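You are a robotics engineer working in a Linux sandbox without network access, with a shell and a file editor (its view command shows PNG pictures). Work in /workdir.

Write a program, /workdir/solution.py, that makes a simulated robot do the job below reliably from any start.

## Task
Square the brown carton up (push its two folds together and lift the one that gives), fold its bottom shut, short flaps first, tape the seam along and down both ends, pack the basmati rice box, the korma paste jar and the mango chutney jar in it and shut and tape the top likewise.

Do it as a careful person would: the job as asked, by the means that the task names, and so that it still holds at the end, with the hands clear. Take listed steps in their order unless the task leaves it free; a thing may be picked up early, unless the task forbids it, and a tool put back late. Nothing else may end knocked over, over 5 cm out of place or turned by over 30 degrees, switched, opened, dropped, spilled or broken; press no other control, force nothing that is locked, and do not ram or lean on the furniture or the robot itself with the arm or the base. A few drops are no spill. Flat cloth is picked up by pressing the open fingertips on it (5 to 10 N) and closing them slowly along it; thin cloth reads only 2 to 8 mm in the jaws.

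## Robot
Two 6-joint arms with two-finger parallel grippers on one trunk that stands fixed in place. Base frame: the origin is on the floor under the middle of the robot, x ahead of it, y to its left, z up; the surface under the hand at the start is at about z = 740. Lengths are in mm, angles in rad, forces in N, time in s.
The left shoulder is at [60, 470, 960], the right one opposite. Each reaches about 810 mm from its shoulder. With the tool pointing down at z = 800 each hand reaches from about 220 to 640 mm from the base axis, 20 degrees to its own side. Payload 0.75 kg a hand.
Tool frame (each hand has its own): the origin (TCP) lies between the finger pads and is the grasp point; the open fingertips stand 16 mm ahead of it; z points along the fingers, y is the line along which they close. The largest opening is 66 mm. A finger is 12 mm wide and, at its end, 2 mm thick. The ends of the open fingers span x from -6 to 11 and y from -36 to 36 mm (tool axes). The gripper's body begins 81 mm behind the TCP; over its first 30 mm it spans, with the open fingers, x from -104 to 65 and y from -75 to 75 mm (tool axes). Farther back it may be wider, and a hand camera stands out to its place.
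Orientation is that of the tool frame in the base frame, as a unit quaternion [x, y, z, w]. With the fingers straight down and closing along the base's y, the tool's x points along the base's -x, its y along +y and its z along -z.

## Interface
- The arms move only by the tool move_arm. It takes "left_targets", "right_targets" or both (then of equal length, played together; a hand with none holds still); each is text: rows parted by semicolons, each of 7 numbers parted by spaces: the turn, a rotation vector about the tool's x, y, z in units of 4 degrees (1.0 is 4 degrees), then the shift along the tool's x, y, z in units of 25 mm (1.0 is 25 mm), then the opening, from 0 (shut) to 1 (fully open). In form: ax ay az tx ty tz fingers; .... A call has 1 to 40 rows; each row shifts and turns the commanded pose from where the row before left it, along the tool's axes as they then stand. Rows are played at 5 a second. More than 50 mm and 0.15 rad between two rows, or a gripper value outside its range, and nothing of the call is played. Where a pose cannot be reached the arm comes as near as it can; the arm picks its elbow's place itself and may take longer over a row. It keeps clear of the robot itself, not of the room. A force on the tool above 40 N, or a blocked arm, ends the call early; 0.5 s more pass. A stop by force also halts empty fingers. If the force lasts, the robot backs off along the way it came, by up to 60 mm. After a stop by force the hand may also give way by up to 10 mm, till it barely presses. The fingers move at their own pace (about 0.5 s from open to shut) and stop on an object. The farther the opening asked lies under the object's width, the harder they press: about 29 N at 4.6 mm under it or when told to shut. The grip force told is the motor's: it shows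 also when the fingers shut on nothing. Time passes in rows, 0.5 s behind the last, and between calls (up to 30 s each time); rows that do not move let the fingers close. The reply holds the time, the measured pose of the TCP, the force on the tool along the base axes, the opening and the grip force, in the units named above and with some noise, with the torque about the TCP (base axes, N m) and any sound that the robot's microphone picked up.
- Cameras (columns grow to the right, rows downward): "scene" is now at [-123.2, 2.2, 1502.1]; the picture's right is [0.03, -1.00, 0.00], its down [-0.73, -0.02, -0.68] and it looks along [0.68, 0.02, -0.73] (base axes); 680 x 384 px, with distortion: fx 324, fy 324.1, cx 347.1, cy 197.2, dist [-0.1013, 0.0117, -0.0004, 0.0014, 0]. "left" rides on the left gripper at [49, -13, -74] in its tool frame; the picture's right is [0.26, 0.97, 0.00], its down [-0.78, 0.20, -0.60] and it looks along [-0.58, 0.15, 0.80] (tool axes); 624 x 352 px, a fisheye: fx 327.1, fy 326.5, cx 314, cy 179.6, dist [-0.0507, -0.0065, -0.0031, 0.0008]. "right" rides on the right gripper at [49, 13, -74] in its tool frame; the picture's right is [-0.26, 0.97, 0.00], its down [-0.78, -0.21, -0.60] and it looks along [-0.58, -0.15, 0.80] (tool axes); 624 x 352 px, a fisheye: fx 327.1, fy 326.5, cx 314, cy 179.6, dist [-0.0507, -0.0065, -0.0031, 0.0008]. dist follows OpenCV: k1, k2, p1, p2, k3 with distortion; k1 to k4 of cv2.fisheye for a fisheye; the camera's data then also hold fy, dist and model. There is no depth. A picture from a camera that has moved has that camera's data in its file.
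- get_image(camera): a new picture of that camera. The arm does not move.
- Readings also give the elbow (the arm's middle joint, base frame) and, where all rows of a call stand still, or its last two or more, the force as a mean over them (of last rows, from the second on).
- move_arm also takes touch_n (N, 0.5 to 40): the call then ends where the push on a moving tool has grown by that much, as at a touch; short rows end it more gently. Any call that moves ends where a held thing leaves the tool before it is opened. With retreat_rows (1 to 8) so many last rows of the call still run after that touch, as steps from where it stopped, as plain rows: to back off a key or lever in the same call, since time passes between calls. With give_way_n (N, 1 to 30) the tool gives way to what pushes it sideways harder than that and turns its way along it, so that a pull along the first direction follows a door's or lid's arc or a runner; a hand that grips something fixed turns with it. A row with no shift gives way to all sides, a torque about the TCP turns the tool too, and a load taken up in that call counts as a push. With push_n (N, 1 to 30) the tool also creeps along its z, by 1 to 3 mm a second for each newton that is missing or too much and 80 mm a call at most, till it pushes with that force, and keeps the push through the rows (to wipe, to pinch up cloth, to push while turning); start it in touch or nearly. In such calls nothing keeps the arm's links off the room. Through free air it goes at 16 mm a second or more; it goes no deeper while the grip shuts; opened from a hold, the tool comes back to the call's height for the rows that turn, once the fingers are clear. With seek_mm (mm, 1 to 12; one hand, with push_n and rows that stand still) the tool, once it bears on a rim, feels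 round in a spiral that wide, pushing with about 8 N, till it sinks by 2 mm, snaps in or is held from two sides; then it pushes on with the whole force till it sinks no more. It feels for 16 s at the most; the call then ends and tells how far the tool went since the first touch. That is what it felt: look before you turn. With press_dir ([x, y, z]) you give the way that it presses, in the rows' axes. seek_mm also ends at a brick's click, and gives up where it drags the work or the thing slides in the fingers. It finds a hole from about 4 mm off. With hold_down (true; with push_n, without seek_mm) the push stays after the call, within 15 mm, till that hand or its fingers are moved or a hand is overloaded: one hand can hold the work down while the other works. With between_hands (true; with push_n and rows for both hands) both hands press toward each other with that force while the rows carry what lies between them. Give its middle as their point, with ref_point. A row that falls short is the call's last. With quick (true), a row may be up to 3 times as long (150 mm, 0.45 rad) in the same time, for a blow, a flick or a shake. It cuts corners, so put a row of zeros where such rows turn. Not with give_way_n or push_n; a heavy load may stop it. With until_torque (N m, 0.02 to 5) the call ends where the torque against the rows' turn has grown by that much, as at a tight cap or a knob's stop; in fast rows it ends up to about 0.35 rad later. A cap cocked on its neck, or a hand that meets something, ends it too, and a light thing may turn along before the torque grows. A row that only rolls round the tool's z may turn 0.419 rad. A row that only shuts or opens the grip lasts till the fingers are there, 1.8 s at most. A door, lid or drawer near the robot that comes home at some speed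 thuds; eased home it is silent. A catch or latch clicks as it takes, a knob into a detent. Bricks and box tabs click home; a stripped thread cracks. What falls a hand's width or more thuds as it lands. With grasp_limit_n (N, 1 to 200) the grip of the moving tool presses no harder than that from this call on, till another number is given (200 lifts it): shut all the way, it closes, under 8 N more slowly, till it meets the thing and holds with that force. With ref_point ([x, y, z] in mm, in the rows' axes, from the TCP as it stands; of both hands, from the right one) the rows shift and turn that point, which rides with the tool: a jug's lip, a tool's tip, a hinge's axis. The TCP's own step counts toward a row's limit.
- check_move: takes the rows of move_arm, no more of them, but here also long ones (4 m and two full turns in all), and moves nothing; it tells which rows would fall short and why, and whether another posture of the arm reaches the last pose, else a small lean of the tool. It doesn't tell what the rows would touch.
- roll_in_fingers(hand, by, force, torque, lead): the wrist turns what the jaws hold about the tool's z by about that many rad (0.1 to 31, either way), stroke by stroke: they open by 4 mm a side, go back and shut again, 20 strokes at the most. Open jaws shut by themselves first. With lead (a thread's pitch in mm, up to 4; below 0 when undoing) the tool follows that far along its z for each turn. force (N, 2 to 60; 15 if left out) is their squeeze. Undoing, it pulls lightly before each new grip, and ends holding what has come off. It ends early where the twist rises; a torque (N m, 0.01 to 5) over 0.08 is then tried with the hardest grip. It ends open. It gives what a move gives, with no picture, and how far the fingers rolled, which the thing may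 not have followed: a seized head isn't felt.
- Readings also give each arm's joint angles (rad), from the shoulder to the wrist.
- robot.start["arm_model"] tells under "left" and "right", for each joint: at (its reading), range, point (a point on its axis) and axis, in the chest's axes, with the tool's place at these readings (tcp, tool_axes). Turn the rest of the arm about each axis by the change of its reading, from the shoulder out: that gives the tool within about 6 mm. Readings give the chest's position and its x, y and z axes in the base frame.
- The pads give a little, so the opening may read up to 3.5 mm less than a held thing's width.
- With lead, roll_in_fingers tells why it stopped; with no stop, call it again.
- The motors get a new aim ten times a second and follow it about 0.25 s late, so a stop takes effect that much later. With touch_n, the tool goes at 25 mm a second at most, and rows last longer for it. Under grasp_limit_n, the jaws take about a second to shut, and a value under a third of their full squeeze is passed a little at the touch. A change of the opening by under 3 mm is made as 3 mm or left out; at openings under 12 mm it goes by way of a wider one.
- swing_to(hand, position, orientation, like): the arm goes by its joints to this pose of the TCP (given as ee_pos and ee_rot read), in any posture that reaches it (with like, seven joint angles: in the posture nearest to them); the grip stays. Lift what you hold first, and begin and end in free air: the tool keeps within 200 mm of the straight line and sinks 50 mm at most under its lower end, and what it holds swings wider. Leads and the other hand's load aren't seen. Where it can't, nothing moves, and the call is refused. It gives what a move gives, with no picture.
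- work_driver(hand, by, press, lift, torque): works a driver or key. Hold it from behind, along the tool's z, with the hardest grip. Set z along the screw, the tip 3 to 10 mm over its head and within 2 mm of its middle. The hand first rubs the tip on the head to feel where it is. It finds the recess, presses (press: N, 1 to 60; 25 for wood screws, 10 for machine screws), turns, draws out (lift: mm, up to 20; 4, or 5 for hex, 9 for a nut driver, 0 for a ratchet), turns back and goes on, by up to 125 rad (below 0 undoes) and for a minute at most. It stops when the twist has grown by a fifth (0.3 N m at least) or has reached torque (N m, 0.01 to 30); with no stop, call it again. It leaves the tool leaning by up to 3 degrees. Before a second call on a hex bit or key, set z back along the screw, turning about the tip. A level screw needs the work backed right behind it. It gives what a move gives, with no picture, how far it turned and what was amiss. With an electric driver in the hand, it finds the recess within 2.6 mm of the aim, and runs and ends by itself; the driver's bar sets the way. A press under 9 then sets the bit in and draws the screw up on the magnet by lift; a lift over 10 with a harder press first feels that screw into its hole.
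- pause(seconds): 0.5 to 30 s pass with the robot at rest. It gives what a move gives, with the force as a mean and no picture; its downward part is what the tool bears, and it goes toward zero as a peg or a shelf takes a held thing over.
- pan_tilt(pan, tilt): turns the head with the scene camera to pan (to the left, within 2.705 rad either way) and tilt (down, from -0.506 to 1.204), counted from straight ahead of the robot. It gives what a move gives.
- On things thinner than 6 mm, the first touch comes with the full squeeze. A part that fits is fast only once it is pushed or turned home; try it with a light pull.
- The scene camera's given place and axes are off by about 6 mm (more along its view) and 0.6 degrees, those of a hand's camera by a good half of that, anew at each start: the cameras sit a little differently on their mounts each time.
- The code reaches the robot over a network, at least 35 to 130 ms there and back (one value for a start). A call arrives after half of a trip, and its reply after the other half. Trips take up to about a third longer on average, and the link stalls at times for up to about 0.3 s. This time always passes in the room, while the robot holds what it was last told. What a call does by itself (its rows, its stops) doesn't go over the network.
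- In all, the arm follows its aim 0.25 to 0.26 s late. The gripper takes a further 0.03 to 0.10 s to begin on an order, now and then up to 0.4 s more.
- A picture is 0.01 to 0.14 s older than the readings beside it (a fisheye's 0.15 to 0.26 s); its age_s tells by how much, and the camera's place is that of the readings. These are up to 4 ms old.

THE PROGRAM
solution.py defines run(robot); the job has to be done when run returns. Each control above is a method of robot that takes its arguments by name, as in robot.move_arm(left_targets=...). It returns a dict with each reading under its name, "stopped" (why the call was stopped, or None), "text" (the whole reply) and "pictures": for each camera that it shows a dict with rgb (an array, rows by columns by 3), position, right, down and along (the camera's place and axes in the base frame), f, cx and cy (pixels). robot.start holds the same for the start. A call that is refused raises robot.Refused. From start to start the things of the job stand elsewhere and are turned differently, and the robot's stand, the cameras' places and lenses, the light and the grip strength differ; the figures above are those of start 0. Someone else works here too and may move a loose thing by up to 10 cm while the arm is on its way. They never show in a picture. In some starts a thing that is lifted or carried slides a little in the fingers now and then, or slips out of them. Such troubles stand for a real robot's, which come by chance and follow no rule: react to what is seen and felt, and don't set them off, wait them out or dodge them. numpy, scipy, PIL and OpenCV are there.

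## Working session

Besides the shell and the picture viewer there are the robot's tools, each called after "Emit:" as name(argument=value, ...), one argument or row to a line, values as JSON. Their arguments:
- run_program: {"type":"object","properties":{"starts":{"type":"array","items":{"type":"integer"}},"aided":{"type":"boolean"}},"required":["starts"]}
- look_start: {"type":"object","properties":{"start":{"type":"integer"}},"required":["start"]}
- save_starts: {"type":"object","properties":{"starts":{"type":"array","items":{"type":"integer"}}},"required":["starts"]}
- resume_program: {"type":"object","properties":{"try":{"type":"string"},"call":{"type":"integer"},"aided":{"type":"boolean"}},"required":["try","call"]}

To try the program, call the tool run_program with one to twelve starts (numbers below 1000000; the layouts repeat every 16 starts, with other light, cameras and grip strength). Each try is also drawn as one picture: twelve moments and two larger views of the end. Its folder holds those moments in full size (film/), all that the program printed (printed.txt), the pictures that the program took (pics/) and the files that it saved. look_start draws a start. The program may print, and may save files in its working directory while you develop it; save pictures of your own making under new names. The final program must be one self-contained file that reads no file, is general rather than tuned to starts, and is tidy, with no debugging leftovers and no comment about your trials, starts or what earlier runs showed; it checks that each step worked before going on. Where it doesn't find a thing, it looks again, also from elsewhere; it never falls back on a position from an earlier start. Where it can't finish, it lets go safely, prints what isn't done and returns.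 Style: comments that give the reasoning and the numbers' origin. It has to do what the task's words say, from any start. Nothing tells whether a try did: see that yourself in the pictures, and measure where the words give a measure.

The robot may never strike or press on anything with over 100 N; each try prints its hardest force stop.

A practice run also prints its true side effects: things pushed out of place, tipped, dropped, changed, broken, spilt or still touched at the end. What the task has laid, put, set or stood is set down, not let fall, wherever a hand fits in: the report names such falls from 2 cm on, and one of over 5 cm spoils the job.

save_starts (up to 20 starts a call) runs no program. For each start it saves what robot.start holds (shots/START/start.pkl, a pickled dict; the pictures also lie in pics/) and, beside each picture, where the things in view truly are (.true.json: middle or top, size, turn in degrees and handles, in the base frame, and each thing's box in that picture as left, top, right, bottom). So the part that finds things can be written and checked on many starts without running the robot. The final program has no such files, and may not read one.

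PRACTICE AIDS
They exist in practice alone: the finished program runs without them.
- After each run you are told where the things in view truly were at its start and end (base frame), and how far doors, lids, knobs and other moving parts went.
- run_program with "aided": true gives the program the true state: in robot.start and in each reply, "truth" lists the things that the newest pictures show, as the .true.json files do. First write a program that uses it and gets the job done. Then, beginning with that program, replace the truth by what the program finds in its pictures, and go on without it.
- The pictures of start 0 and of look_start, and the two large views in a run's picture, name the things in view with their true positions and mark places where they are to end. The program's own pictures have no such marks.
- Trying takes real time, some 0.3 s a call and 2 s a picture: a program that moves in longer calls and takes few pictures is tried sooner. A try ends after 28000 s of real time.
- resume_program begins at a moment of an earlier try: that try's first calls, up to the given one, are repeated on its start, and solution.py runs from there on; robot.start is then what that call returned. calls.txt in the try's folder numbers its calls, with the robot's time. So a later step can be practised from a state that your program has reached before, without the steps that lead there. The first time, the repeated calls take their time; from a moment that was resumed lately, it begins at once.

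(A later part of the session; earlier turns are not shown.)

```bash
cd /workdir && cat src/d1_camera.py src/d3_carton.py src/d4_eyes.py
```

```text
# ------------------------------------------------------------------------------------------------
# Pictures
# ------------------------------------------------------------------------------------------------

class View:
    """A picture with its camera's geometry. mend is a small turn of the camera, found by calibration."""

    def __init__(self, picture, mend=np.eye(3), scale=1):
        self.rgb = cv2.resize(np.float32(picture["rgb"]), None, fx=scale, fy=scale, interpolation=cv2.INTER_AREA)
        self.eye = vec(*picture["position"])
        a, _, b = np.linalg.svd(np.column_stack([picture["right"], picture["down"], picture["along"]]))
        self.axes = a @ b @ mend
        self.focal = scale * vec(picture["f"], picture["fy"])
        self.middle = scale * (vec(picture["cx"], picture["cy"]) + 0.5) - 0.5
        self.dist, self.fisheye = vec(*picture["dist"]), picture["model"] == "fisheye"

    def pixels(self, points):
        x, y, z = np.moveaxis((points - self.eye) @ self.axes, -1, 0)
        k = self.dist
        if self.fisheye:
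            r = np.hypot(x, y) + 1e-9
            t = np.arctan2(r, z)
            scale = t * np.polyval([*k[::-1], 1], t * t) / r
            return np.stack([x * scale, y * scale], -1) * self.focal + self.middle
        x, y = x / z, y / z
        r2 = x * x + y * y
        scale = 1 + r2 * (k[0] + r2 * (k[1] + r2 * k[4]))
        return np.stack([x * scale + 2 * k[2] * x * y + k[3] * (r2 + 2 * x * x),
                         y * scale + k[2] * (r2 + 2 * y * y) + 2 * k[3] * x * y], -1) * self.focal + self.middle

    def rays(self, pixels):
        matrix = np.vstack([np.column_stack([np.diag(self.focal), self.middle]), Z])
        undistort = cv2.fisheye.undistortPoints if self.fisheye else cv2.undistortPoints
        flat = undistort(np.asarray(pixels, float).reshape(-1, 1, 2), matrix, self.dist).reshape(np.shape(pixels))
        return np.concatenate([flat, np.ones_like(flat[..., :1])], -1) @ self.axes.T

    def on_level(self, pixels, z):
        """Where the pixels' rays meet the level z."""
        rays = self.rays(pixels)
        return self.eye + rays * (z - self.eye[2]) / rays[..., 2:]

    def sample(self, image, points):
        """An image of the picture's size, read off where the points appear; 0 outside it."""
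        return read_off(image, self.pixels(points))


def read_off(image, pixels):
    flat = np.float32(pixels).reshape(-1, 2)
    rows = np.pad(flat, ((0, -len(flat) % 1024), (0, 0))).reshape(-1, 1024, 2)
    values = cv2.remap(np.float32(image), rows, None, cv2.INTER_LINEAR).reshape(-1, *image.shape[2:])
    return values[:len(flat)].reshape(*pixels.shape[:-1], *image.shape[2:])


def handle_in(view, gun):
    """The gun's frame from its red handle, seen from close above; None if it isn't there."""
    w, u = np.mgrid[-150:20, -70:40]
    rgb = view.sample(view.rgb, gun.c + u[..., None] * gun.u + w[..., None] * gun.w + HANDLE_TOP * Z)
    red = (rgb[..., 0] > 1.75 * rgb[..., 1]) & (rgb[..., 0] > 40) & (rgb[..., 1] < 2.2 * rgb[..., 2] + 8)
    labels, count = ndimage.label(ndimage.binary_closing(ndimage.binary_opening(red), np.ones((7, 7))))
    if not count:
        return None
    handle = ndimage.binary_fill_holes(labels == np.bincount(labels.ravel())[1:].argmax() + 1)
    runs, count = ndimage.label([row.any() and 17 < np.ptp(u[0, row]) < 32 for row in handle])
    rows = np.flatnonzero(runs == np.bincount(runs, runs > 0).argmax())
    if not count or len(rows) < 50:
        return None
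    slope, offset = np.polyfit(w[rows, 0], [(u[i, handle[i]].min() + u[i, handle[i]].max()) / 2 for i in rows], 1)
    front = w[rows, 0].max() + 2
    end = Frame(gun.at(offset + slope * front, front, 0), gun.psi + np.degrees(np.arctan(slope)))
    return Frame(end.at(-HANDLE_U, -HANDLE_W[1], 0), end.psi)


def fingertip_in(view, empty, pose):
    """The pixel of a shut hand's fingertips, and where the readings put it; None if it can't be made out.

    The fingers are a dark wedge that the picture without hands doesn't have.
    """
    tip = pose.p + TIP * pose.axes[:, 2]
    ahead = unit(view.pixels(tip) - view.pixels(pose.p))
    expected = max(view.pixels(tip + np.outer((-6, 6), pose.axes[:, 0])), key=ahead.dot)
    offsets = np.stack(np.meshgrid(*[np.arange(-22, 22, 0.5)] * 2), -1)
    now, before = (read_off(v.rgb, expected + offsets).max(-1) for v in (view, empty))
    dark = ndimage.binary_opening((now < 0.55 * before) & (now < 0.45 * np.percentile(before, 80)), np.ones((2, 2)))
    labels, count = ndimage.label(dark)
    if not count:
        return None
    wedge = offsets[labels == np.bincount(labels.ravel())[1:].argmax() + 1]
    end = wedge[wedge @ ahead > (wedge @ ahead).max() - 0.7].mean(0)
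    return (expected + end, expected) if len(wedge) > 600 and norm(end) < 15 else None


def camera_mend(view, pairs):
    """The small turn of the camera that brings expected pixels onto the seen ones.

    The hands are truly about 2 pixels from their readings; the camera's axes are off by about 0.6 degrees.
    """
    seen, expected = (view.rays(np.array(pixels)) @ view.axes for pixels in zip(*pairs))

    def misses(spin):
        turned = expected @ Rotation.from_rotvec(spin).as_matrix()
        return np.concatenate([((turned / turned[:, 2:] - seen)[:, :2] * view.focal).ravel() / 2,
                               np.degrees(spin) / (0.7, 0.7, 0.35)])

    return Rotation.from_rotvec(optimize.least_squares(misses, np.zeros(3), loss="soft_l1").x).as_matrix()


def blurred(image, sigma):
    return cv2.GaussianBlur(np.float32(image), (0, 0), sigma)


class Edges:
    """A picture's edges as a field of doubled angles, which tells an edge's direction but not its sign or strength."""

    def __init__(self, view):
        self.view = view
        red, green, blue = np.moveaxis(np.log(blurred(view.rgb, 0.7) + 10), -1, 0)
        # Card differs from pine more in hue than in brightness, so hue counts more.
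        channels = np.dstack([(red + green + blue) / 3, 2 * (red - green), 1.5 * (green - blue)])
        dx, dy = (cv2.Sobel(channels, cv2.CV_32F, *order, scale=1 / 8) for order in ((1, 0), (0, 1)))
        field = np.dstack([(dx * dx - dy * dy).sum(-1), (2 * dx * dy).sum(-1)])
        field /= (dx * dx + dy * dy).sum(-1, keepdims=True) + 0.025 ** 2
        # The robot is dark and grey, and what it hides neither speaks for a fit nor against it.
        robot = ndimage.binary_opening((red - blue < 0.4) & (red < np.percentile(red, 80) - 0.6), np.ones((3, 3)))
        free = np.float32(~ndimage.binary_dilation(robot, iterations=2))[..., None]
        field = (field - blurred(field, 8)) * free
        self.fine, self.coarse = (np.dstack([blurred(field, sigma) * gain, free]) for sigma, gain in ((0.6, 1), (2, 1.8)))

    def support(self, points, tangents, field):
        """For each point of an outline, how well the picture shows an edge there: about 0.5 if so, -0.12 if not."""
        pixels = self.view.pixels(points)
        x, y = np.moveaxis(self.view.pixels(points + tangents) - pixels, -1, 0)
        a, b, free = np.moveaxis(read_off(field, pixels), -1, 0)
        return (a * (y * y - x * x) - b * 2 * x * y) / (x * x + y * y + 1e-3) - 0.12 * free


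def panels(carton):
    """Corners of the four walls and the eight flaps, in the carton's frame as (u, w, z). Each starts with its hinge."""
    to_back, to_top, height = {LYING: (Z, Y, CARD + HALF_SHORT * sin(carton.shear)),
                               BOTTOM_UP: (Y, -Z, FLAP + HALF_WALL), ON_SIDE: (-Z, -Y, HALF_SHORT + CARD),
                               UPRIGHT: (-Y, Z, HALF_WALL + CARD / 2)}[carton.stance]
    across = to_back * sin(carton.shear) - X * cos(carton.shear)
    to_left = X * sin(carton.shear) + to_back * cos(carton.shear)
    middle = (TABLE + height) * Z - (carton.stance == LYING) * HALF_SHORT * cos(carton.shear) * X
    sides = [(s * HALF_LONG * X, s * to_left, HALF_SHORT * across, HALF_WALL - SHORT_DROP) for s in (1, -1)]
    sides += [(s * HALF_SHORT * across, s * to_back, HALF_LONG * X, HALF_WALL) for s in (-1, 1)]

    def panel(start, half, length):
        return [start - half, start + half, start + half + length, start - half + length]

    walls = [panel(middle + at + CARD * out - HALF_WALL * to_top, half + CARD * unit(half) * sin(carton.shear),
                   2 * HALF_WALL * to_top) for at, out, half, _ in sides]
    flaps = [panel(middle + at + CARD * (1 - abs(sin(angle)) / 2) * out + end * hinge * to_top, half,
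                   FLAP * (end * to_top * cos(angle) - out * sin(angle)))
             for (at, out, half, hinge), end, angle in zip(sides * 2, [-1] * 4 + [1] * 4, carton.flaps)]
    return np.array(walls + flaps)


def outline(carton, eye, step=12):
    """Points on the carton's edges that the eye sees, in its frame, with their tangents and weights."""
    quads = panels(carton)
    lines = [(wall[i], wall[(i + 1) % 4], 1) for wall in quads[:2] for i in (1, 3)]
    for k, (flap, angle) in enumerate(zip(quads[4:], carton.flaps)):
        # A crease that is hardly bent hardly shows, and tape hides the edges of a shut long flap.
        lines.append((*quads[k % 4].reshape(2, 2, 3)[k // 4], np.clip(abs(angle) / 25, 0.1, 1)))
        if k % 4 < 2 or angle < 88:
            lines += [(flap[i], flap[(i + 1) % 4], 1) for i in (1, 2, 3)]
    rows = []
    for a, b, weight in lines:
        count = round(norm(b - a) / step)
        t = (np.arange(count)[:, None] + 0.5) / count
        rows.append(np.hstack([a + t * (b - a), np.tile([*unit(b - a), weight], (count, 1))]))
    rows = np.vstack(rows)
    # A point is hidden if its line of sight passes through a panel, which is tested in the panel's own axes.
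    own = np.stack([quads[:, 1] - quads[:, 0], quads[:, 3] - quads[:, 0]], 1)
    sizes = np.linalg.norm(own, axis=-1)
    own = own / sizes[..., None]
    own = np.concatenate([own, np.cross(own[:, :1], own[:, 1:])], 1)
    start = np.einsum("kij,nkj->nki", own, rows[:, None, :3] - quads[:, 0])
    sight = carton.frame.local(eye) - rows[:, :3]
    sight = np.einsum("kij,nj->nki", own, sight / np.linalg.norm(sight, axis=1, keepdims=True))
    way = -start[..., 2] / (sight[..., 2] + 1e-9)
    hit = (start + way[..., None] * sight)[..., :2]
    rows = rows[~((way > 4) & (hit > 2).all(-1) & (hit < sizes - 2).all(-1)).any(1)]
    return rows[:, :3], rows[:, 3:6], rows[:, 6]


def match(edges, carton, places, field, step=12):
    """How well the carton fits the picture at each of some places."""
    points, tangents, weights = outline(carton, edges.view.eye, step)
    return edges.support(placed(points, places), turned(tangents, places), field) @ weights * step


def around(frame, mm, degrees, counts):
    return lattice((*frame.c[:2], frame.psi, 0), (mm, mm, degrees, 0), (counts[0], *counts, 0))


def refined(edges, carton, shears):
    """The best fit near a rough one, by ever finer grids; gives its score, too."""
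    for mm, field in ((10, edges.coarse), (5, edges.fine), (2.5, edges.fine), (1.2, edges.fine)):
        options = []
        for shear in {np.clip(carton.shear + mm * k, *shears) for k in (-0.4, -0.2, 0, 0.2, 0.4)}:
            places = around(carton.frame, mm, 0.35 * mm, (2, 2))
            scores = match(edges, carton._replace(shear=shear), places, field)
            options.append((scores.max(), shear, places[scores.argmax()]))
        score, shear, (x, y, psi, _) = max(options, key=lambda option: option[0])
        carton = carton._replace(frame=Frame((x, y), psi), shear=shear)
    return score, carton


def fit_flaps(edges, carton, ranges):
    """Turns each flap within its range to where the picture fits best; a flap that doesn't show stays as expected."""
    place = around(carton.frame, 0, 0, (0, 0))
    for k, (least, most) in ranges.items():
        angles = np.arange(least, most + 1, 4)
        options = [carton._replace(flaps=(*carton.flaps[:k], angle, *carton.flaps[k + 1:])) for angle in angles]
        scores = [match(edges, option, place, edges.fine, 8)[0] for option in options]
        carton = options[np.argmax(scores - np.minimum(abs(angles - carton.flaps[k]) / 2, 20))]
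    return carton


def search(edges, guess, mm, degrees, shears):
    """The best fit within so many mm and degrees of the guess, its shear within a range; gives its score, too."""
    places = around(guess.frame, mm, degrees, (int(np.ceil(mm / 9)), int(np.ceil(degrees / 4))))
    found = []
    for shear in np.linspace(*shears, 1 + int(np.ptp(shears) / 5)):
        scores = match(edges, guess._replace(shear=shear), places, edges.coarse, 20)
        found += [(scores[i], shear, places[i]) for i in np.argsort(-scores)[:20]]
    starts = []
    for _, shear, (x, y, psi, _) in sorted(found, key=lambda option: -option[0]):
        frame = Frame((x, y), psi)
        if len(starts) < 4 and not any(frame.near(other.frame, 15, 6) and abs(shear - other.shear) < 8 for other in starts):
            starts.append(guess._replace(frame=frame, shear=shear))
    return max((refined(edges, start, shears) for start in starts), key=lambda option: option[0])


def located(edges, guess, mm, degrees):
    """The carton near the guess, or within so many mm and degrees of it if it clearly fits better there."""
    if max(guess.flaps[:2]) > 50:
        shears = 90, 90
    elif guess.shear < 5:
        shears = 2, 2
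    else:
        shears = max(2, guess.shear - 20), guess.shear + 20
    score, carton = search(edges, guess, 27, 8, shears)
    if mm:
        _, far = search(edges, guess, mm, degrees, shears if degrees > 30 else (carton.shear,) * 2)
        far_score, far = refined(edges, far, shears)
        if far_score > 1.1 * score + 15:
            return far_score, far
    return score, carton


def tape_down(view, carton, end):
    """How far the tape runs down an end wall (1: left, -1: right), as a strip more vivid than the card beside it."""
    w, depth = np.meshgrid(np.arange(-60, 61, 2), np.arange(14, 70, 2))
    wall = carton.frame.at(end * (HALF_LONG + CARD), w[..., None], HINGE[carton.stance] - depth[..., None])
    vivid = view.sample(tints(view), wall).sum(-1)
    taped = (vivid > np.percentile(vivid, 30, axis=1, keepdims=True) + 0.13).sum(1) >= 15
    return 12 + 2 * int(np.cumprod(taped).sum()) if taped[0] else 0


def tape_along(view, carton):
    """The share of the seam that has tape on both its sides."""
    u, w = np.meshgrid(np.linspace(-100, 100, 41), (-4, 4), indexing="ij")
    seam = carton.frame.at(u[..., None], w[..., None], HINGE[carton.stance] + 2)
    return (view.sample(coloured(tints(view), ORANGE), seam).min(-1) > 0.4).mean()


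class Eyes:
    """Takes the pictures and finds the things of the job in them."""

    def __init__(self, arms):
        self.arms, self.mend = arms, np.eye(3)

    def view(self, camera="scene", scale=1):
        picture = self.arms.call("get_image", camera=camera)["pictures"][camera]
        return View(picture, self.mend if camera == "scene" else np.eye(3), scale)

    def calibrate(self):
        """The head's camera is off by some 15 mm at the table. Fingertips shown to it, 120 mm up, take that out."""
        arms, shown = self.arms, []
        arms.call("pan_tilt", pan=-0.04, tilt=0.88)
        for tips in (((340, 70, 870), (340, -190, 870)), ((430, 190, 860), (450, -400, 860))):
            poses = {h: fingers_at(h, vec(*tip), SIDE[h] * Y, 20, SIDE[h] * 90) for h, tip in zip(HANDS, tips)}
            arms.swing({h: pose.shifted(60 * Z) for h, pose in poses.items()})
            arms.glide(poses, rest=2)
            view = self.view()
            shown += [(view, arms.measured(hand)) for hand in HANDS]
        for hand in HANDS:
            arms.put_at(hand, HOME[hand])
        empty = self.view()
        pairs = [pair for pair in (fingertip_in(view, empty, pose) for view, pose in shown) if pair]
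        if pairs:
            self.mend = camera_mend(empty, pairs)

    def find(self, what, hand, detect, least, view=None):
        """Tries the head's camera, then the hand's own from four places, its picture shrunk to the head's scale."""
        score, found = detect(view or self.view())
        if score >= least:
            return found
        for x, y in ((300, 470), (420, 330), (300, 240), (360, 60)):
            self.arms.swing({hand: within_reach(hand, Pose(vec(x, y * SIDE[hand], 1060), DOWN, 1))})
            score, found = detect(self.view(hand, 0.5))
            if score >= least:
                self.arms.put_at(hand, HOME[hand])
                return found
        raise Setback(f"the {what} is nowhere to be seen")

    def carton(self, expected, before, lost):
        """The carton after a step, which may have left it as before; with lost, it may be anywhere near."""
        ranges = {k: (int(min(pair)) - 16, min(int(max(pair)) + 16, 108 if k % 4 < 2 else 92))
                  for k, pair in enumerate(zip(expected.flaps, before.flaps)) if np.ptp(pair) > 15}

        def detect(view):
            edges, reach = Edges(view), (170, 44) if lost else (110, 16)
            score, carton = located(edges, expected, *reach)
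            if before is not expected:
                other_score, other = located(edges, before, *reach)
                if other_score > 1.1 * score:
                    score, carton = other_score, other
            return score, fit_flaps(edges, carton, dict(reversed(ranges.items())))

        # The score is in mm of edge, each worth about 0.3: even the shut carton has more than 350.
        return self.find("carton", "right", detect, 270)

    def carton_by_hands(self, guess, mm=0):
        """The carton while the hands hide part of it."""
        return located(Edges(self.view()), guess, mm, 12)[1]

    def goods(self, names):
        view = self.view()
        return {name: self.find(name, "left", rice_in if name == RICE else lambda v: jar_in(v, name), 0.5, view)
                for name in names}

    def good_under_hand(self, name, good):
        score, seen = top_in(self.view("left"), name, good)
        if score < (0.55 if name == RICE else 0.8):
            raise Setback(f"the {name} is not under the hand")
        return seen

    def room(self, name, good):
        return room_in(self.view(), name, good)

    def gun(self):
        return self.find("tape gun", "right", gun_in, 0.5)

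    def gun_under_hand(self, gun):
        seen = handle_in(self.view("right"), gun)
        if seen is None or not seen.near(gun, 45, 20):
            raise Setback("the tape gun is not under the hand")
        return seen

    def roller(self, guess, doubt, height=None):
        """The roller in the right tool's axes. A known height settles its distance from the camera."""
        view, hand = self.view(), self.arms.measured("right")
        lying = hand.axes @ turn(Y, -GUN_LEAN)
        score, seen = roller_in(view, lying[:, (1, 0, 2)] * (-1, 1, -1), hand.p + hand.axes @ guess, doubt)
        if score < 0.5:
            return guess
        if height is not None:
            seen = view.on_level(view.pixels(seen), height)
        return hand.axes.T @ (seen - hand.p)

    def tape_on(self, carton):
        """The share of the seam under tape, and its lengths down both ends; the right hand looks behind the carton."""
        view = self.view()
        behind = Pose(carton.frame.at(-205, -15, HINGE[carton.stance] + 60), turn(Z, carton.frame.psi + 90) @ DOWN, 1)
        self.arms.swing({"right": within_reach("right", behind)})
        far = tape_down(self.view("right"), carton, -1)
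        self.arms.put_at("right", HOME["right"])
        return tape_along(view, carton), tape_down(view, carton, 1), far
```

```bash
cd /workdir && cat src/d2_things.py; cat work/dry2.py; cat work/ed.py
```

```text
# Colours as log(red / green) and log(green / blue), which shade leaves alone. Taken against the
# table's, they hardly depend on the light either. Each is given by its middle and its spread.
PINE = (0.24, 0.45)
GOLD = ((0.15, 0.55), (0.17, 0.33))
CHUTNEY = ((0.45, 0.22), (0.2, 0.27))
BLUE = ((-0.45, -0.95), (0.5, 0.5))
COOL = ((-0.4, -0.8), (0.6, 0.66))
RED = ((0.9, -0.05), (0.5, 0.3))
ORANGE = ((0.33, 0.6), (0.2, 0.35))


def tints(view):
    red, green, blue = np.moveaxis(np.log(blurred(view.rgb, 0.6) + 10), -1, 0)
    tint = np.dstack([red - green, green - blue])
    pine = (abs(tint - PINE) < (0.1, 0.15)).all(-1)
    return tint - (np.median(tint[pine], 0) if pine.any() else PINE)


def coloured(tint, colour):
    """1 where a picture has the colour, fading to 0 beyond the colour's spread."""
    middle, spread = colour
    return np.float32(np.clip(0.5 + 2 * (1 - np.linalg.norm((tint - middle) / spread, axis=-1)), 0, 1))


def arc(radius, z, start=0, end=360, count=24, middle=(0, 0)):
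    """Points (u, w, z) round a circle, counted from the direction w."""
    angles = start + (np.arange(count) + 0.5) * (end - start) / count
    return np.column_stack([middle[0] + radius * sin(angles), middle[1] + radius * cos(angles), np.full(count, z)])


def patch(us, ws, zs):
    return np.stack(np.meshgrid(us, ws, zs), -1).reshape(-1, 3)


def turned(points, places):
    """Points or directions (u, w, z) in the axes of each of some places, which are rows of x, y, psi and rise."""
    c, s, zero = cos(places[:, 2]), sin(places[:, 2]), np.zeros(len(places))
    return np.float32(points) @ np.float32([[-s, c, zero], [c, s, zero], [zero, zero, zero + 1]]).transpose(2, 0, 1)


def placed(points, places):
    return turned(points, places) + np.float32(places[:, None, (0, 1, 3)])


def shows(view, image, points, places):
    """For each place, the mean of an image over the points."""
    return view.sample(image, placed(points, places)).mean(-1)


def lattice(middle, halves, counts):
    axes = [np.linspace(-half, half, 2 * count + 1) if half else [0] for half, count in zip(halves, counts)]
    return np.stack(np.meshgrid(*axes), -1).reshape(-1, len(halves)) + middle


def climb(score, options, halves, rounds=4):
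    """The best of some rows of numbers, made better on ever finer lattices; gives its score, too."""
    for k in range(rounds + 1):
        scores = score(options)
        best = options[scores.argmax()]
        options = lattice(best, np.array(halves) / 2 ** k, [2] * len(best))
    return scores.max(), best


def rim(view, corners):
    """Points on the outline of a convex body, and at each of them the way outward in the picture."""
    pixels = view.pixels(corners)
    hull = cv2.convexHull(np.float32(pixels), returnPoints=False)[:, 0]
    sides = pixels[np.roll(hull, -1)] - pixels[hull]
    lengths = np.linalg.norm(sides, axis=1)
    way = np.arange(1, lengths.sum(), 2)
    k = np.searchsorted(lengths.cumsum(), way)
    back = ((lengths.cumsum()[k] - way) / lengths[k])[:, None]
    return corners[hull[k]] * back + corners[np.roll(hull, -1)[k]] * (1 - back), sides[k, ::-1] * (1, -1) / lengths[k, None]


def jar_in(view, name):
    """A gold lid on a body of the jar's colour, with something else around it. Gives a score of up to 1, too."""
    tint = tints(view)
    gold, chutney = coloured(tint, GOLD), coloured(tint, CHUTNEY)
    body, either = (gold - chutney if name == KORMA else chutney - gold / 2), np.maximum(gold, chutney)
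    lid = np.vstack([arc(19, GOOD_TOP, count=12), arc(10, GOOD_TOP, count=6)])
    front = np.vstack([arc(JAR_RADIUS, TABLE + z, 110, 250, 7) for z in (28, 40)])
    beside = np.vstack([arc(30, GOOD_TOP, -90, 90, 10), patch((-34, 34), 0, TABLE + vec(20, 32, 44))])

    def score(spots):
        away = np.degrees(np.arctan2(*(spots - view.eye[:2]).T[::-1]))
        places = np.column_stack([spots, away, 0 * away])
        return (0.55 * shows(view, gold, lid, places) + 0.45 * shows(view, body, front, places)
                - 0.6 * shows(view, either, beside, places))

    spots = lattice((480, 200), (300, 480), (60, 96))
    spots = spots[view.sample(blurred(gold, 3), np.insert(spots, 2, GOOD_TOP, 1)) > 0.3]
    if not len(spots):
        return 0, None
    fit, spot = climb(score, spots, (4, 4), 2)
    return fit, Good(level(spot), 0)


def rice_in(view):
    """The only blue thing: a box whose top and outline are cooler than the table. Gives a score of up to 1, too."""
    tint = tints(view)
    blue, cool = coloured(tint, BLUE), coloured(tint, COOL)
    spots = np.insert(lattice((480, 200), (300, 480), (60, 96)), 2, TABLE + 45, 1)
    rough = spots[view.sample(blurred(blue, 12), spots).argmax()]
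    if view.sample(blurred(blue, 12), rough[None])[0] < 0.04:
        return 0, None
    long, short = RICE_HALF
    corners = patch((-short, short), (-long, long), (TABLE, GOOD_TOP))
    top = patch(np.linspace(4 - short, short - 4, 4), np.linspace(4 - long, long - 4, 8), GOOD_TOP)
    options = []
    for yaw in range(0, 180, 4):
        places = lattice((*rough[:2], yaw, 0), (36, 27, 0, 0), (12, 9, 0, 0))
        points, outward = rim(view, placed(corners, places[len(places) // 2][None])[0])
        pixels = view.pixels(points - level(rough) + places[:, None, (0, 1, 3)])
        scores = ((read_off(cool, pixels - 1.5 * outward) - read_off(cool + 2 * blue, pixels + 1.5 * outward)).mean(-1)
                  + shows(view, cool, top, places)) / 2
        options.append((scores.max(), Good(level(places[scores.argmax()]), yaw)))
    return max(options, key=lambda option: option[0])


def top_in(view, name, good):
    """A lid or the box's top from close above. Its size tells its height, which comes as the result's z."""
    edges = Edges(view)
    image = blurred(coloured(tints(view), BLUE if name == RICE else GOLD), 2)
    if name == RICE:
        yaw, spin, tangents = good.yaw, 4, np.repeat([Y, X], (24, 24), 0)
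        inner, line, outer = (np.vstack([patch((-short, short), np.linspace(-48, 48, 12), GOOD_TOP),
                                         patch(np.linspace(-20, 20, 12), (-long, long), GOOD_TOP)])
                              for long, short in RICE_HALF + vec(-2, 0, 2)[:, None])
    else:
        # On its near side the lid is seen against the jar, so only the far side has a contrast in colour.
        yaw, spin, tangents = bearing(good.p - view.eye), 0, arc(1, 0, 90, 450, 48)
        line = arc(LID_RADIUS, GOOD_TOP, count=48)
        inner, outer = (arc(LID_RADIUS + more, GOOD_TOP, -110, 110) for more in (-2, 2))

    def score(places):
        return (shows(view, image, inner, places) - shows(view, image, outer, places)
                + edges.support(placed(line, places), turned(tangents, places), edges.coarse).mean(-1))

    fit, (x, y, yaw, rise) = climb(score, lattice((*good.p[:2], yaw, -2), (28, 28, 2 * spin, 14), (14, 14, 2, 2)),
                                   (2, 2, spin, 6))
    return fit, Good(vec(x, y, rise), yaw)


def gun_in(view):
    """The tape gun as it lies: a red hub in an orange roll, and a red handle. Gives a score of up to 1, too."""
    tint = tints(view)
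    red, orange = coloured(tint, RED), coloured(tint, ORANGE)
    top = TABLE + 55

    def roll(places, middle=(0, 0)):
        return (shows(view, red, arc(32, top, middle=middle), places) + shows(view, orange, arc(46, top, middle=middle), places)) / 2

    _, hub = climb(roll, lattice((480, -400, 0, 0), (300, 400, 0, 0), (40, 50, 0, 0)), (6, 6, 0, 0), 2)
    along = np.linspace(*HANDLE_W, 12)[1:-1]

    def whole(places):
        return (roll(places, ROLL) + shows(view, red, patch(HANDLE_U + vec(-6, 6), along, HANDLE_TOP - 8), places)
                - shows(view, red, patch(HANDLE_U + vec(-24, 24), along, HANDLE_TOP - 16), places)) / 2

    turns = [(*Frame(hub, psi).at(-ROLL[0], -ROLL[1], 0)[:2], psi, 0) for psi in range(-180, 180, 3)]
    fit, (x, y, psi, _) = climb(whole, np.array(turns), (3, 3, 2, 0), 2)
    return fit, Frame((x, y), psi)


def roller_in(view, axes, roller, doubt):
    """Where the held gun's roller is, given the gun's axes and the roller's place within some doubt (mm).

    The outlines of roll and handle are fitted by a turn about the roll and a shift across the line
    of sight. The picture tells nothing of the distance, which stays as expected. Gives a score, too.
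    """
    tint = tints(view)
    red, orange = coloured(tint, RED), coloured(tint, ORANGE)
    free = np.float32((tint.sum(-1) > -0.25) | (view.rgb[..., 0] > 0.6 * np.percentile(view.rgb[..., 0], 80)))
    middle = roller + axes @ (vec(*ROLL, 0) - vec(*NOSE, 0))
    bodies = ((np.maximum(orange, red), np.vstack([arc(54, z, middle=ROLL) for z in (-24, 24)])),
              (red, patch(HANDLE_U + vec(-10, 10), HANDLE_W, (-15, 14))))
    parts = [(image, *rim(view, middle + (body - vec(*ROLL, 0)) @ axes.T)) for image, body in bodies]
    across = tool_axes(middle - view.eye, Z)[:, :2].T

    def moved(points, options):
        spin = Rotation.from_rotvec(np.radians(options[:, 2:])).as_matrix()
        return middle + (points - middle) @ spin.transpose(0, 2, 1) + (options[:, :2] @ across)[:, None]

    def score(options):
        total = -0.02 * ((options / (doubt, doubt, 5, 5, 5)) ** 2).sum(1)
        for image, points, outward in parts:
            pixels = view.pixels(moved(points, options))
            inside, outside = pixels - 1.5 * outward, pixels + 1.5 * outward
            total += ((read_off(image, inside) - read_off(image, outside)) * read_off(free, outside)
                      + 0.5 * read_off(image, pixels - 4 * outward)).mean(-1)
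        return total

    fit, best = climb(score, lattice(np.zeros(5), (3 * doubt, 3 * doubt, 0, 0, 0), (12, 12, 0, 0, 0)), (6, 6, 6, 6, 6), 3)
    return fit, moved(roller[None], best[None])[0, 0]


def room_in(view, name, good):
    """A function that tells how far points on the table are from anything but bare pine and the given good."""
    step, (x0, y0) = 3, (120, -60)
    x, y = np.mgrid[x0:760:step, y0:640:step]
    table = np.dstack([x, y, np.full(x.shape, TABLE)])
    tint = view.sample(tints(view), table)
    bright = view.sample(np.log(blurred(view.rgb[..., 1], 0.6) + 10), table)
    # Wooden things have the table's colour, but unlike its grain, their edges also run away from the robot.
    edgy = abs(cv2.Sobel(blurred(bright, 1), cv2.CV_32F, 1, 0, scale=1 / 8))
    taken = (tint.sum(-1) > 0.33) | (tint.sum(-1) < -0.3) | (edgy > 0.055) | (bright < np.median(bright) - 1)
    # The red candles stand in a holder of pine, which reaches some 25 mm beyond them.
    taken |= ndimage.binary_dilation(coloured(tint, RED) > 0.5, iterations=8)
    own = np.vstack([arc(JAR_RADIUS + 9, z) + middle for middle in discs(name, level(good.p), good.yaw) for z in (TABLE, GOOD_TOP)])
    hidden = cv2.convexHull(np.int32((view.on_level(view.pixels(own), TABLE)[:, 1::-1] - (y0, x0)) / step))
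    taken = ndimage.binary_opening(cv2.fillConvexPoly(np.uint8(taken), hidden, 0), np.ones((2, 2)))
    # Knots in the wood are smaller than 400 square mm.
    labels, _ = ndimage.label(taken, np.ones((3, 3)))
    room = step * ndimage.distance_transform_edt(~taken | (np.bincount(labels.ravel())[labels] * step ** 2 < 400))
    return lambda points: read_off(room, (points[:, 1::-1] - (y0, x0)) / step)
"""kinematic dry run of the built solution.py: no physics, the eyes see what is expected"""
import sys,pickle,glob,json,os,numpy as np
os.makedirs('/tmp/dry',exist_ok=True); os.chdir('/tmp/dry')
exec(open('/workdir/solution.py').read())
def dry(n):
    start=pickle.load(open(f'/workdir/shots/{n}/start.pkl','rb'))
    for f in glob.glob(f'/workdir/shots/{n}/pics/*.true.json'):
        for t in json.load(open(f))['things']: TRUTH[_short(t['name'])]=t; FRESH.add(_short(t['name']))
    class R: pass
    r=R(); r.start=start
    Arms.call=lambda s,c,**k:dict(stopped=None,text='')
    Arms.measured=lambda s,h:s.aim[h]._replace(grip=None) if hasattr(s,'aim') else HOME[h]
    Arms.set_down=lambda s,H:s.shift({h:Z*(z-4-s.aim[h].p[2]) for h,z in H.items()})
    Arms.width=lambda s,h:45 if h=='left' else 22
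    job=Job(r); e=job.eyes=TruthEyes(job.arms); flat=true_carton(TRUTH,FRESH); t=TRUTH['inside']; flat=Carton(LYING,Frame(vec(*t['top'])+45*heading(t['yaw']+90),t['yaw']+90),2,(0,)*8)
    e.flat_carton=lambda:flat; e.carton=lambda g:g; e.good_under_hand=lambda n,g:g; e.roller=lambda g:g; e.gun_under_hand=lambda g:g; e.pic=lambda *a,**k:0
    e.gun=lambda:Frame(flat.frame.c+vec(5,-410,0),10); g0=e.goods(); e.goods=lambda:dict(g0)
    pk=job.parking
    def parking(nm,room):
        r=g0[nm]=pk(nm,room); out.append(f'{nm[0]}{r.p[:2]}{r.yaw}'); return r
    job.parking=parking; out=[]
    for s in Job.STEPS:
        try: getattr(job,s)()
        except (Setback,GiveUp) as x:
            tb=[l for l in traceback.format_exc().splitlines() if 'line' in l and 'File' in l]; print(n,s,x,[l.split('line ')[1] for l in tb[1:]])
            job.arms.aim={h:HOME[h].gripping(0) for h in HANDS}
    print(n,*out)
for n in (map(int,sys.argv[1:]) if sys.argv[1:] else range(16)): TRUTH.clear(); FRESH.clear(); dry(n)
"""helpers to replace methods in the sources"""
import re
def swap(path, first, nxt, new):
    s = open(path).read()
    a = s.index(first); b = s.index(nxt, a + 1) if nxt else len(s)
    open(path, 'w').write(s[:a] + new + s[b:])
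def sub(path, old, new, n=1):
    s = open(path).read(); assert s.count(old) >= 1 and (n == 0 or s.count(old) == n), (s.count(old), old)
    open(path, 'w').write(s.replace(old, new))
A, B, C, D, J = ('/workdir/src/' + f for f in ('a_head.py', 'b_arms.py', 'c_model.py', 'd1_camera.py', 'e_job.py'))
T_, K_, E_ = ('/workdir/src/' + f for f in ('d2_things.py', 'd3_carton.py', 'd4_eyes.py')); O = '/workdir/dev/over.py'
```

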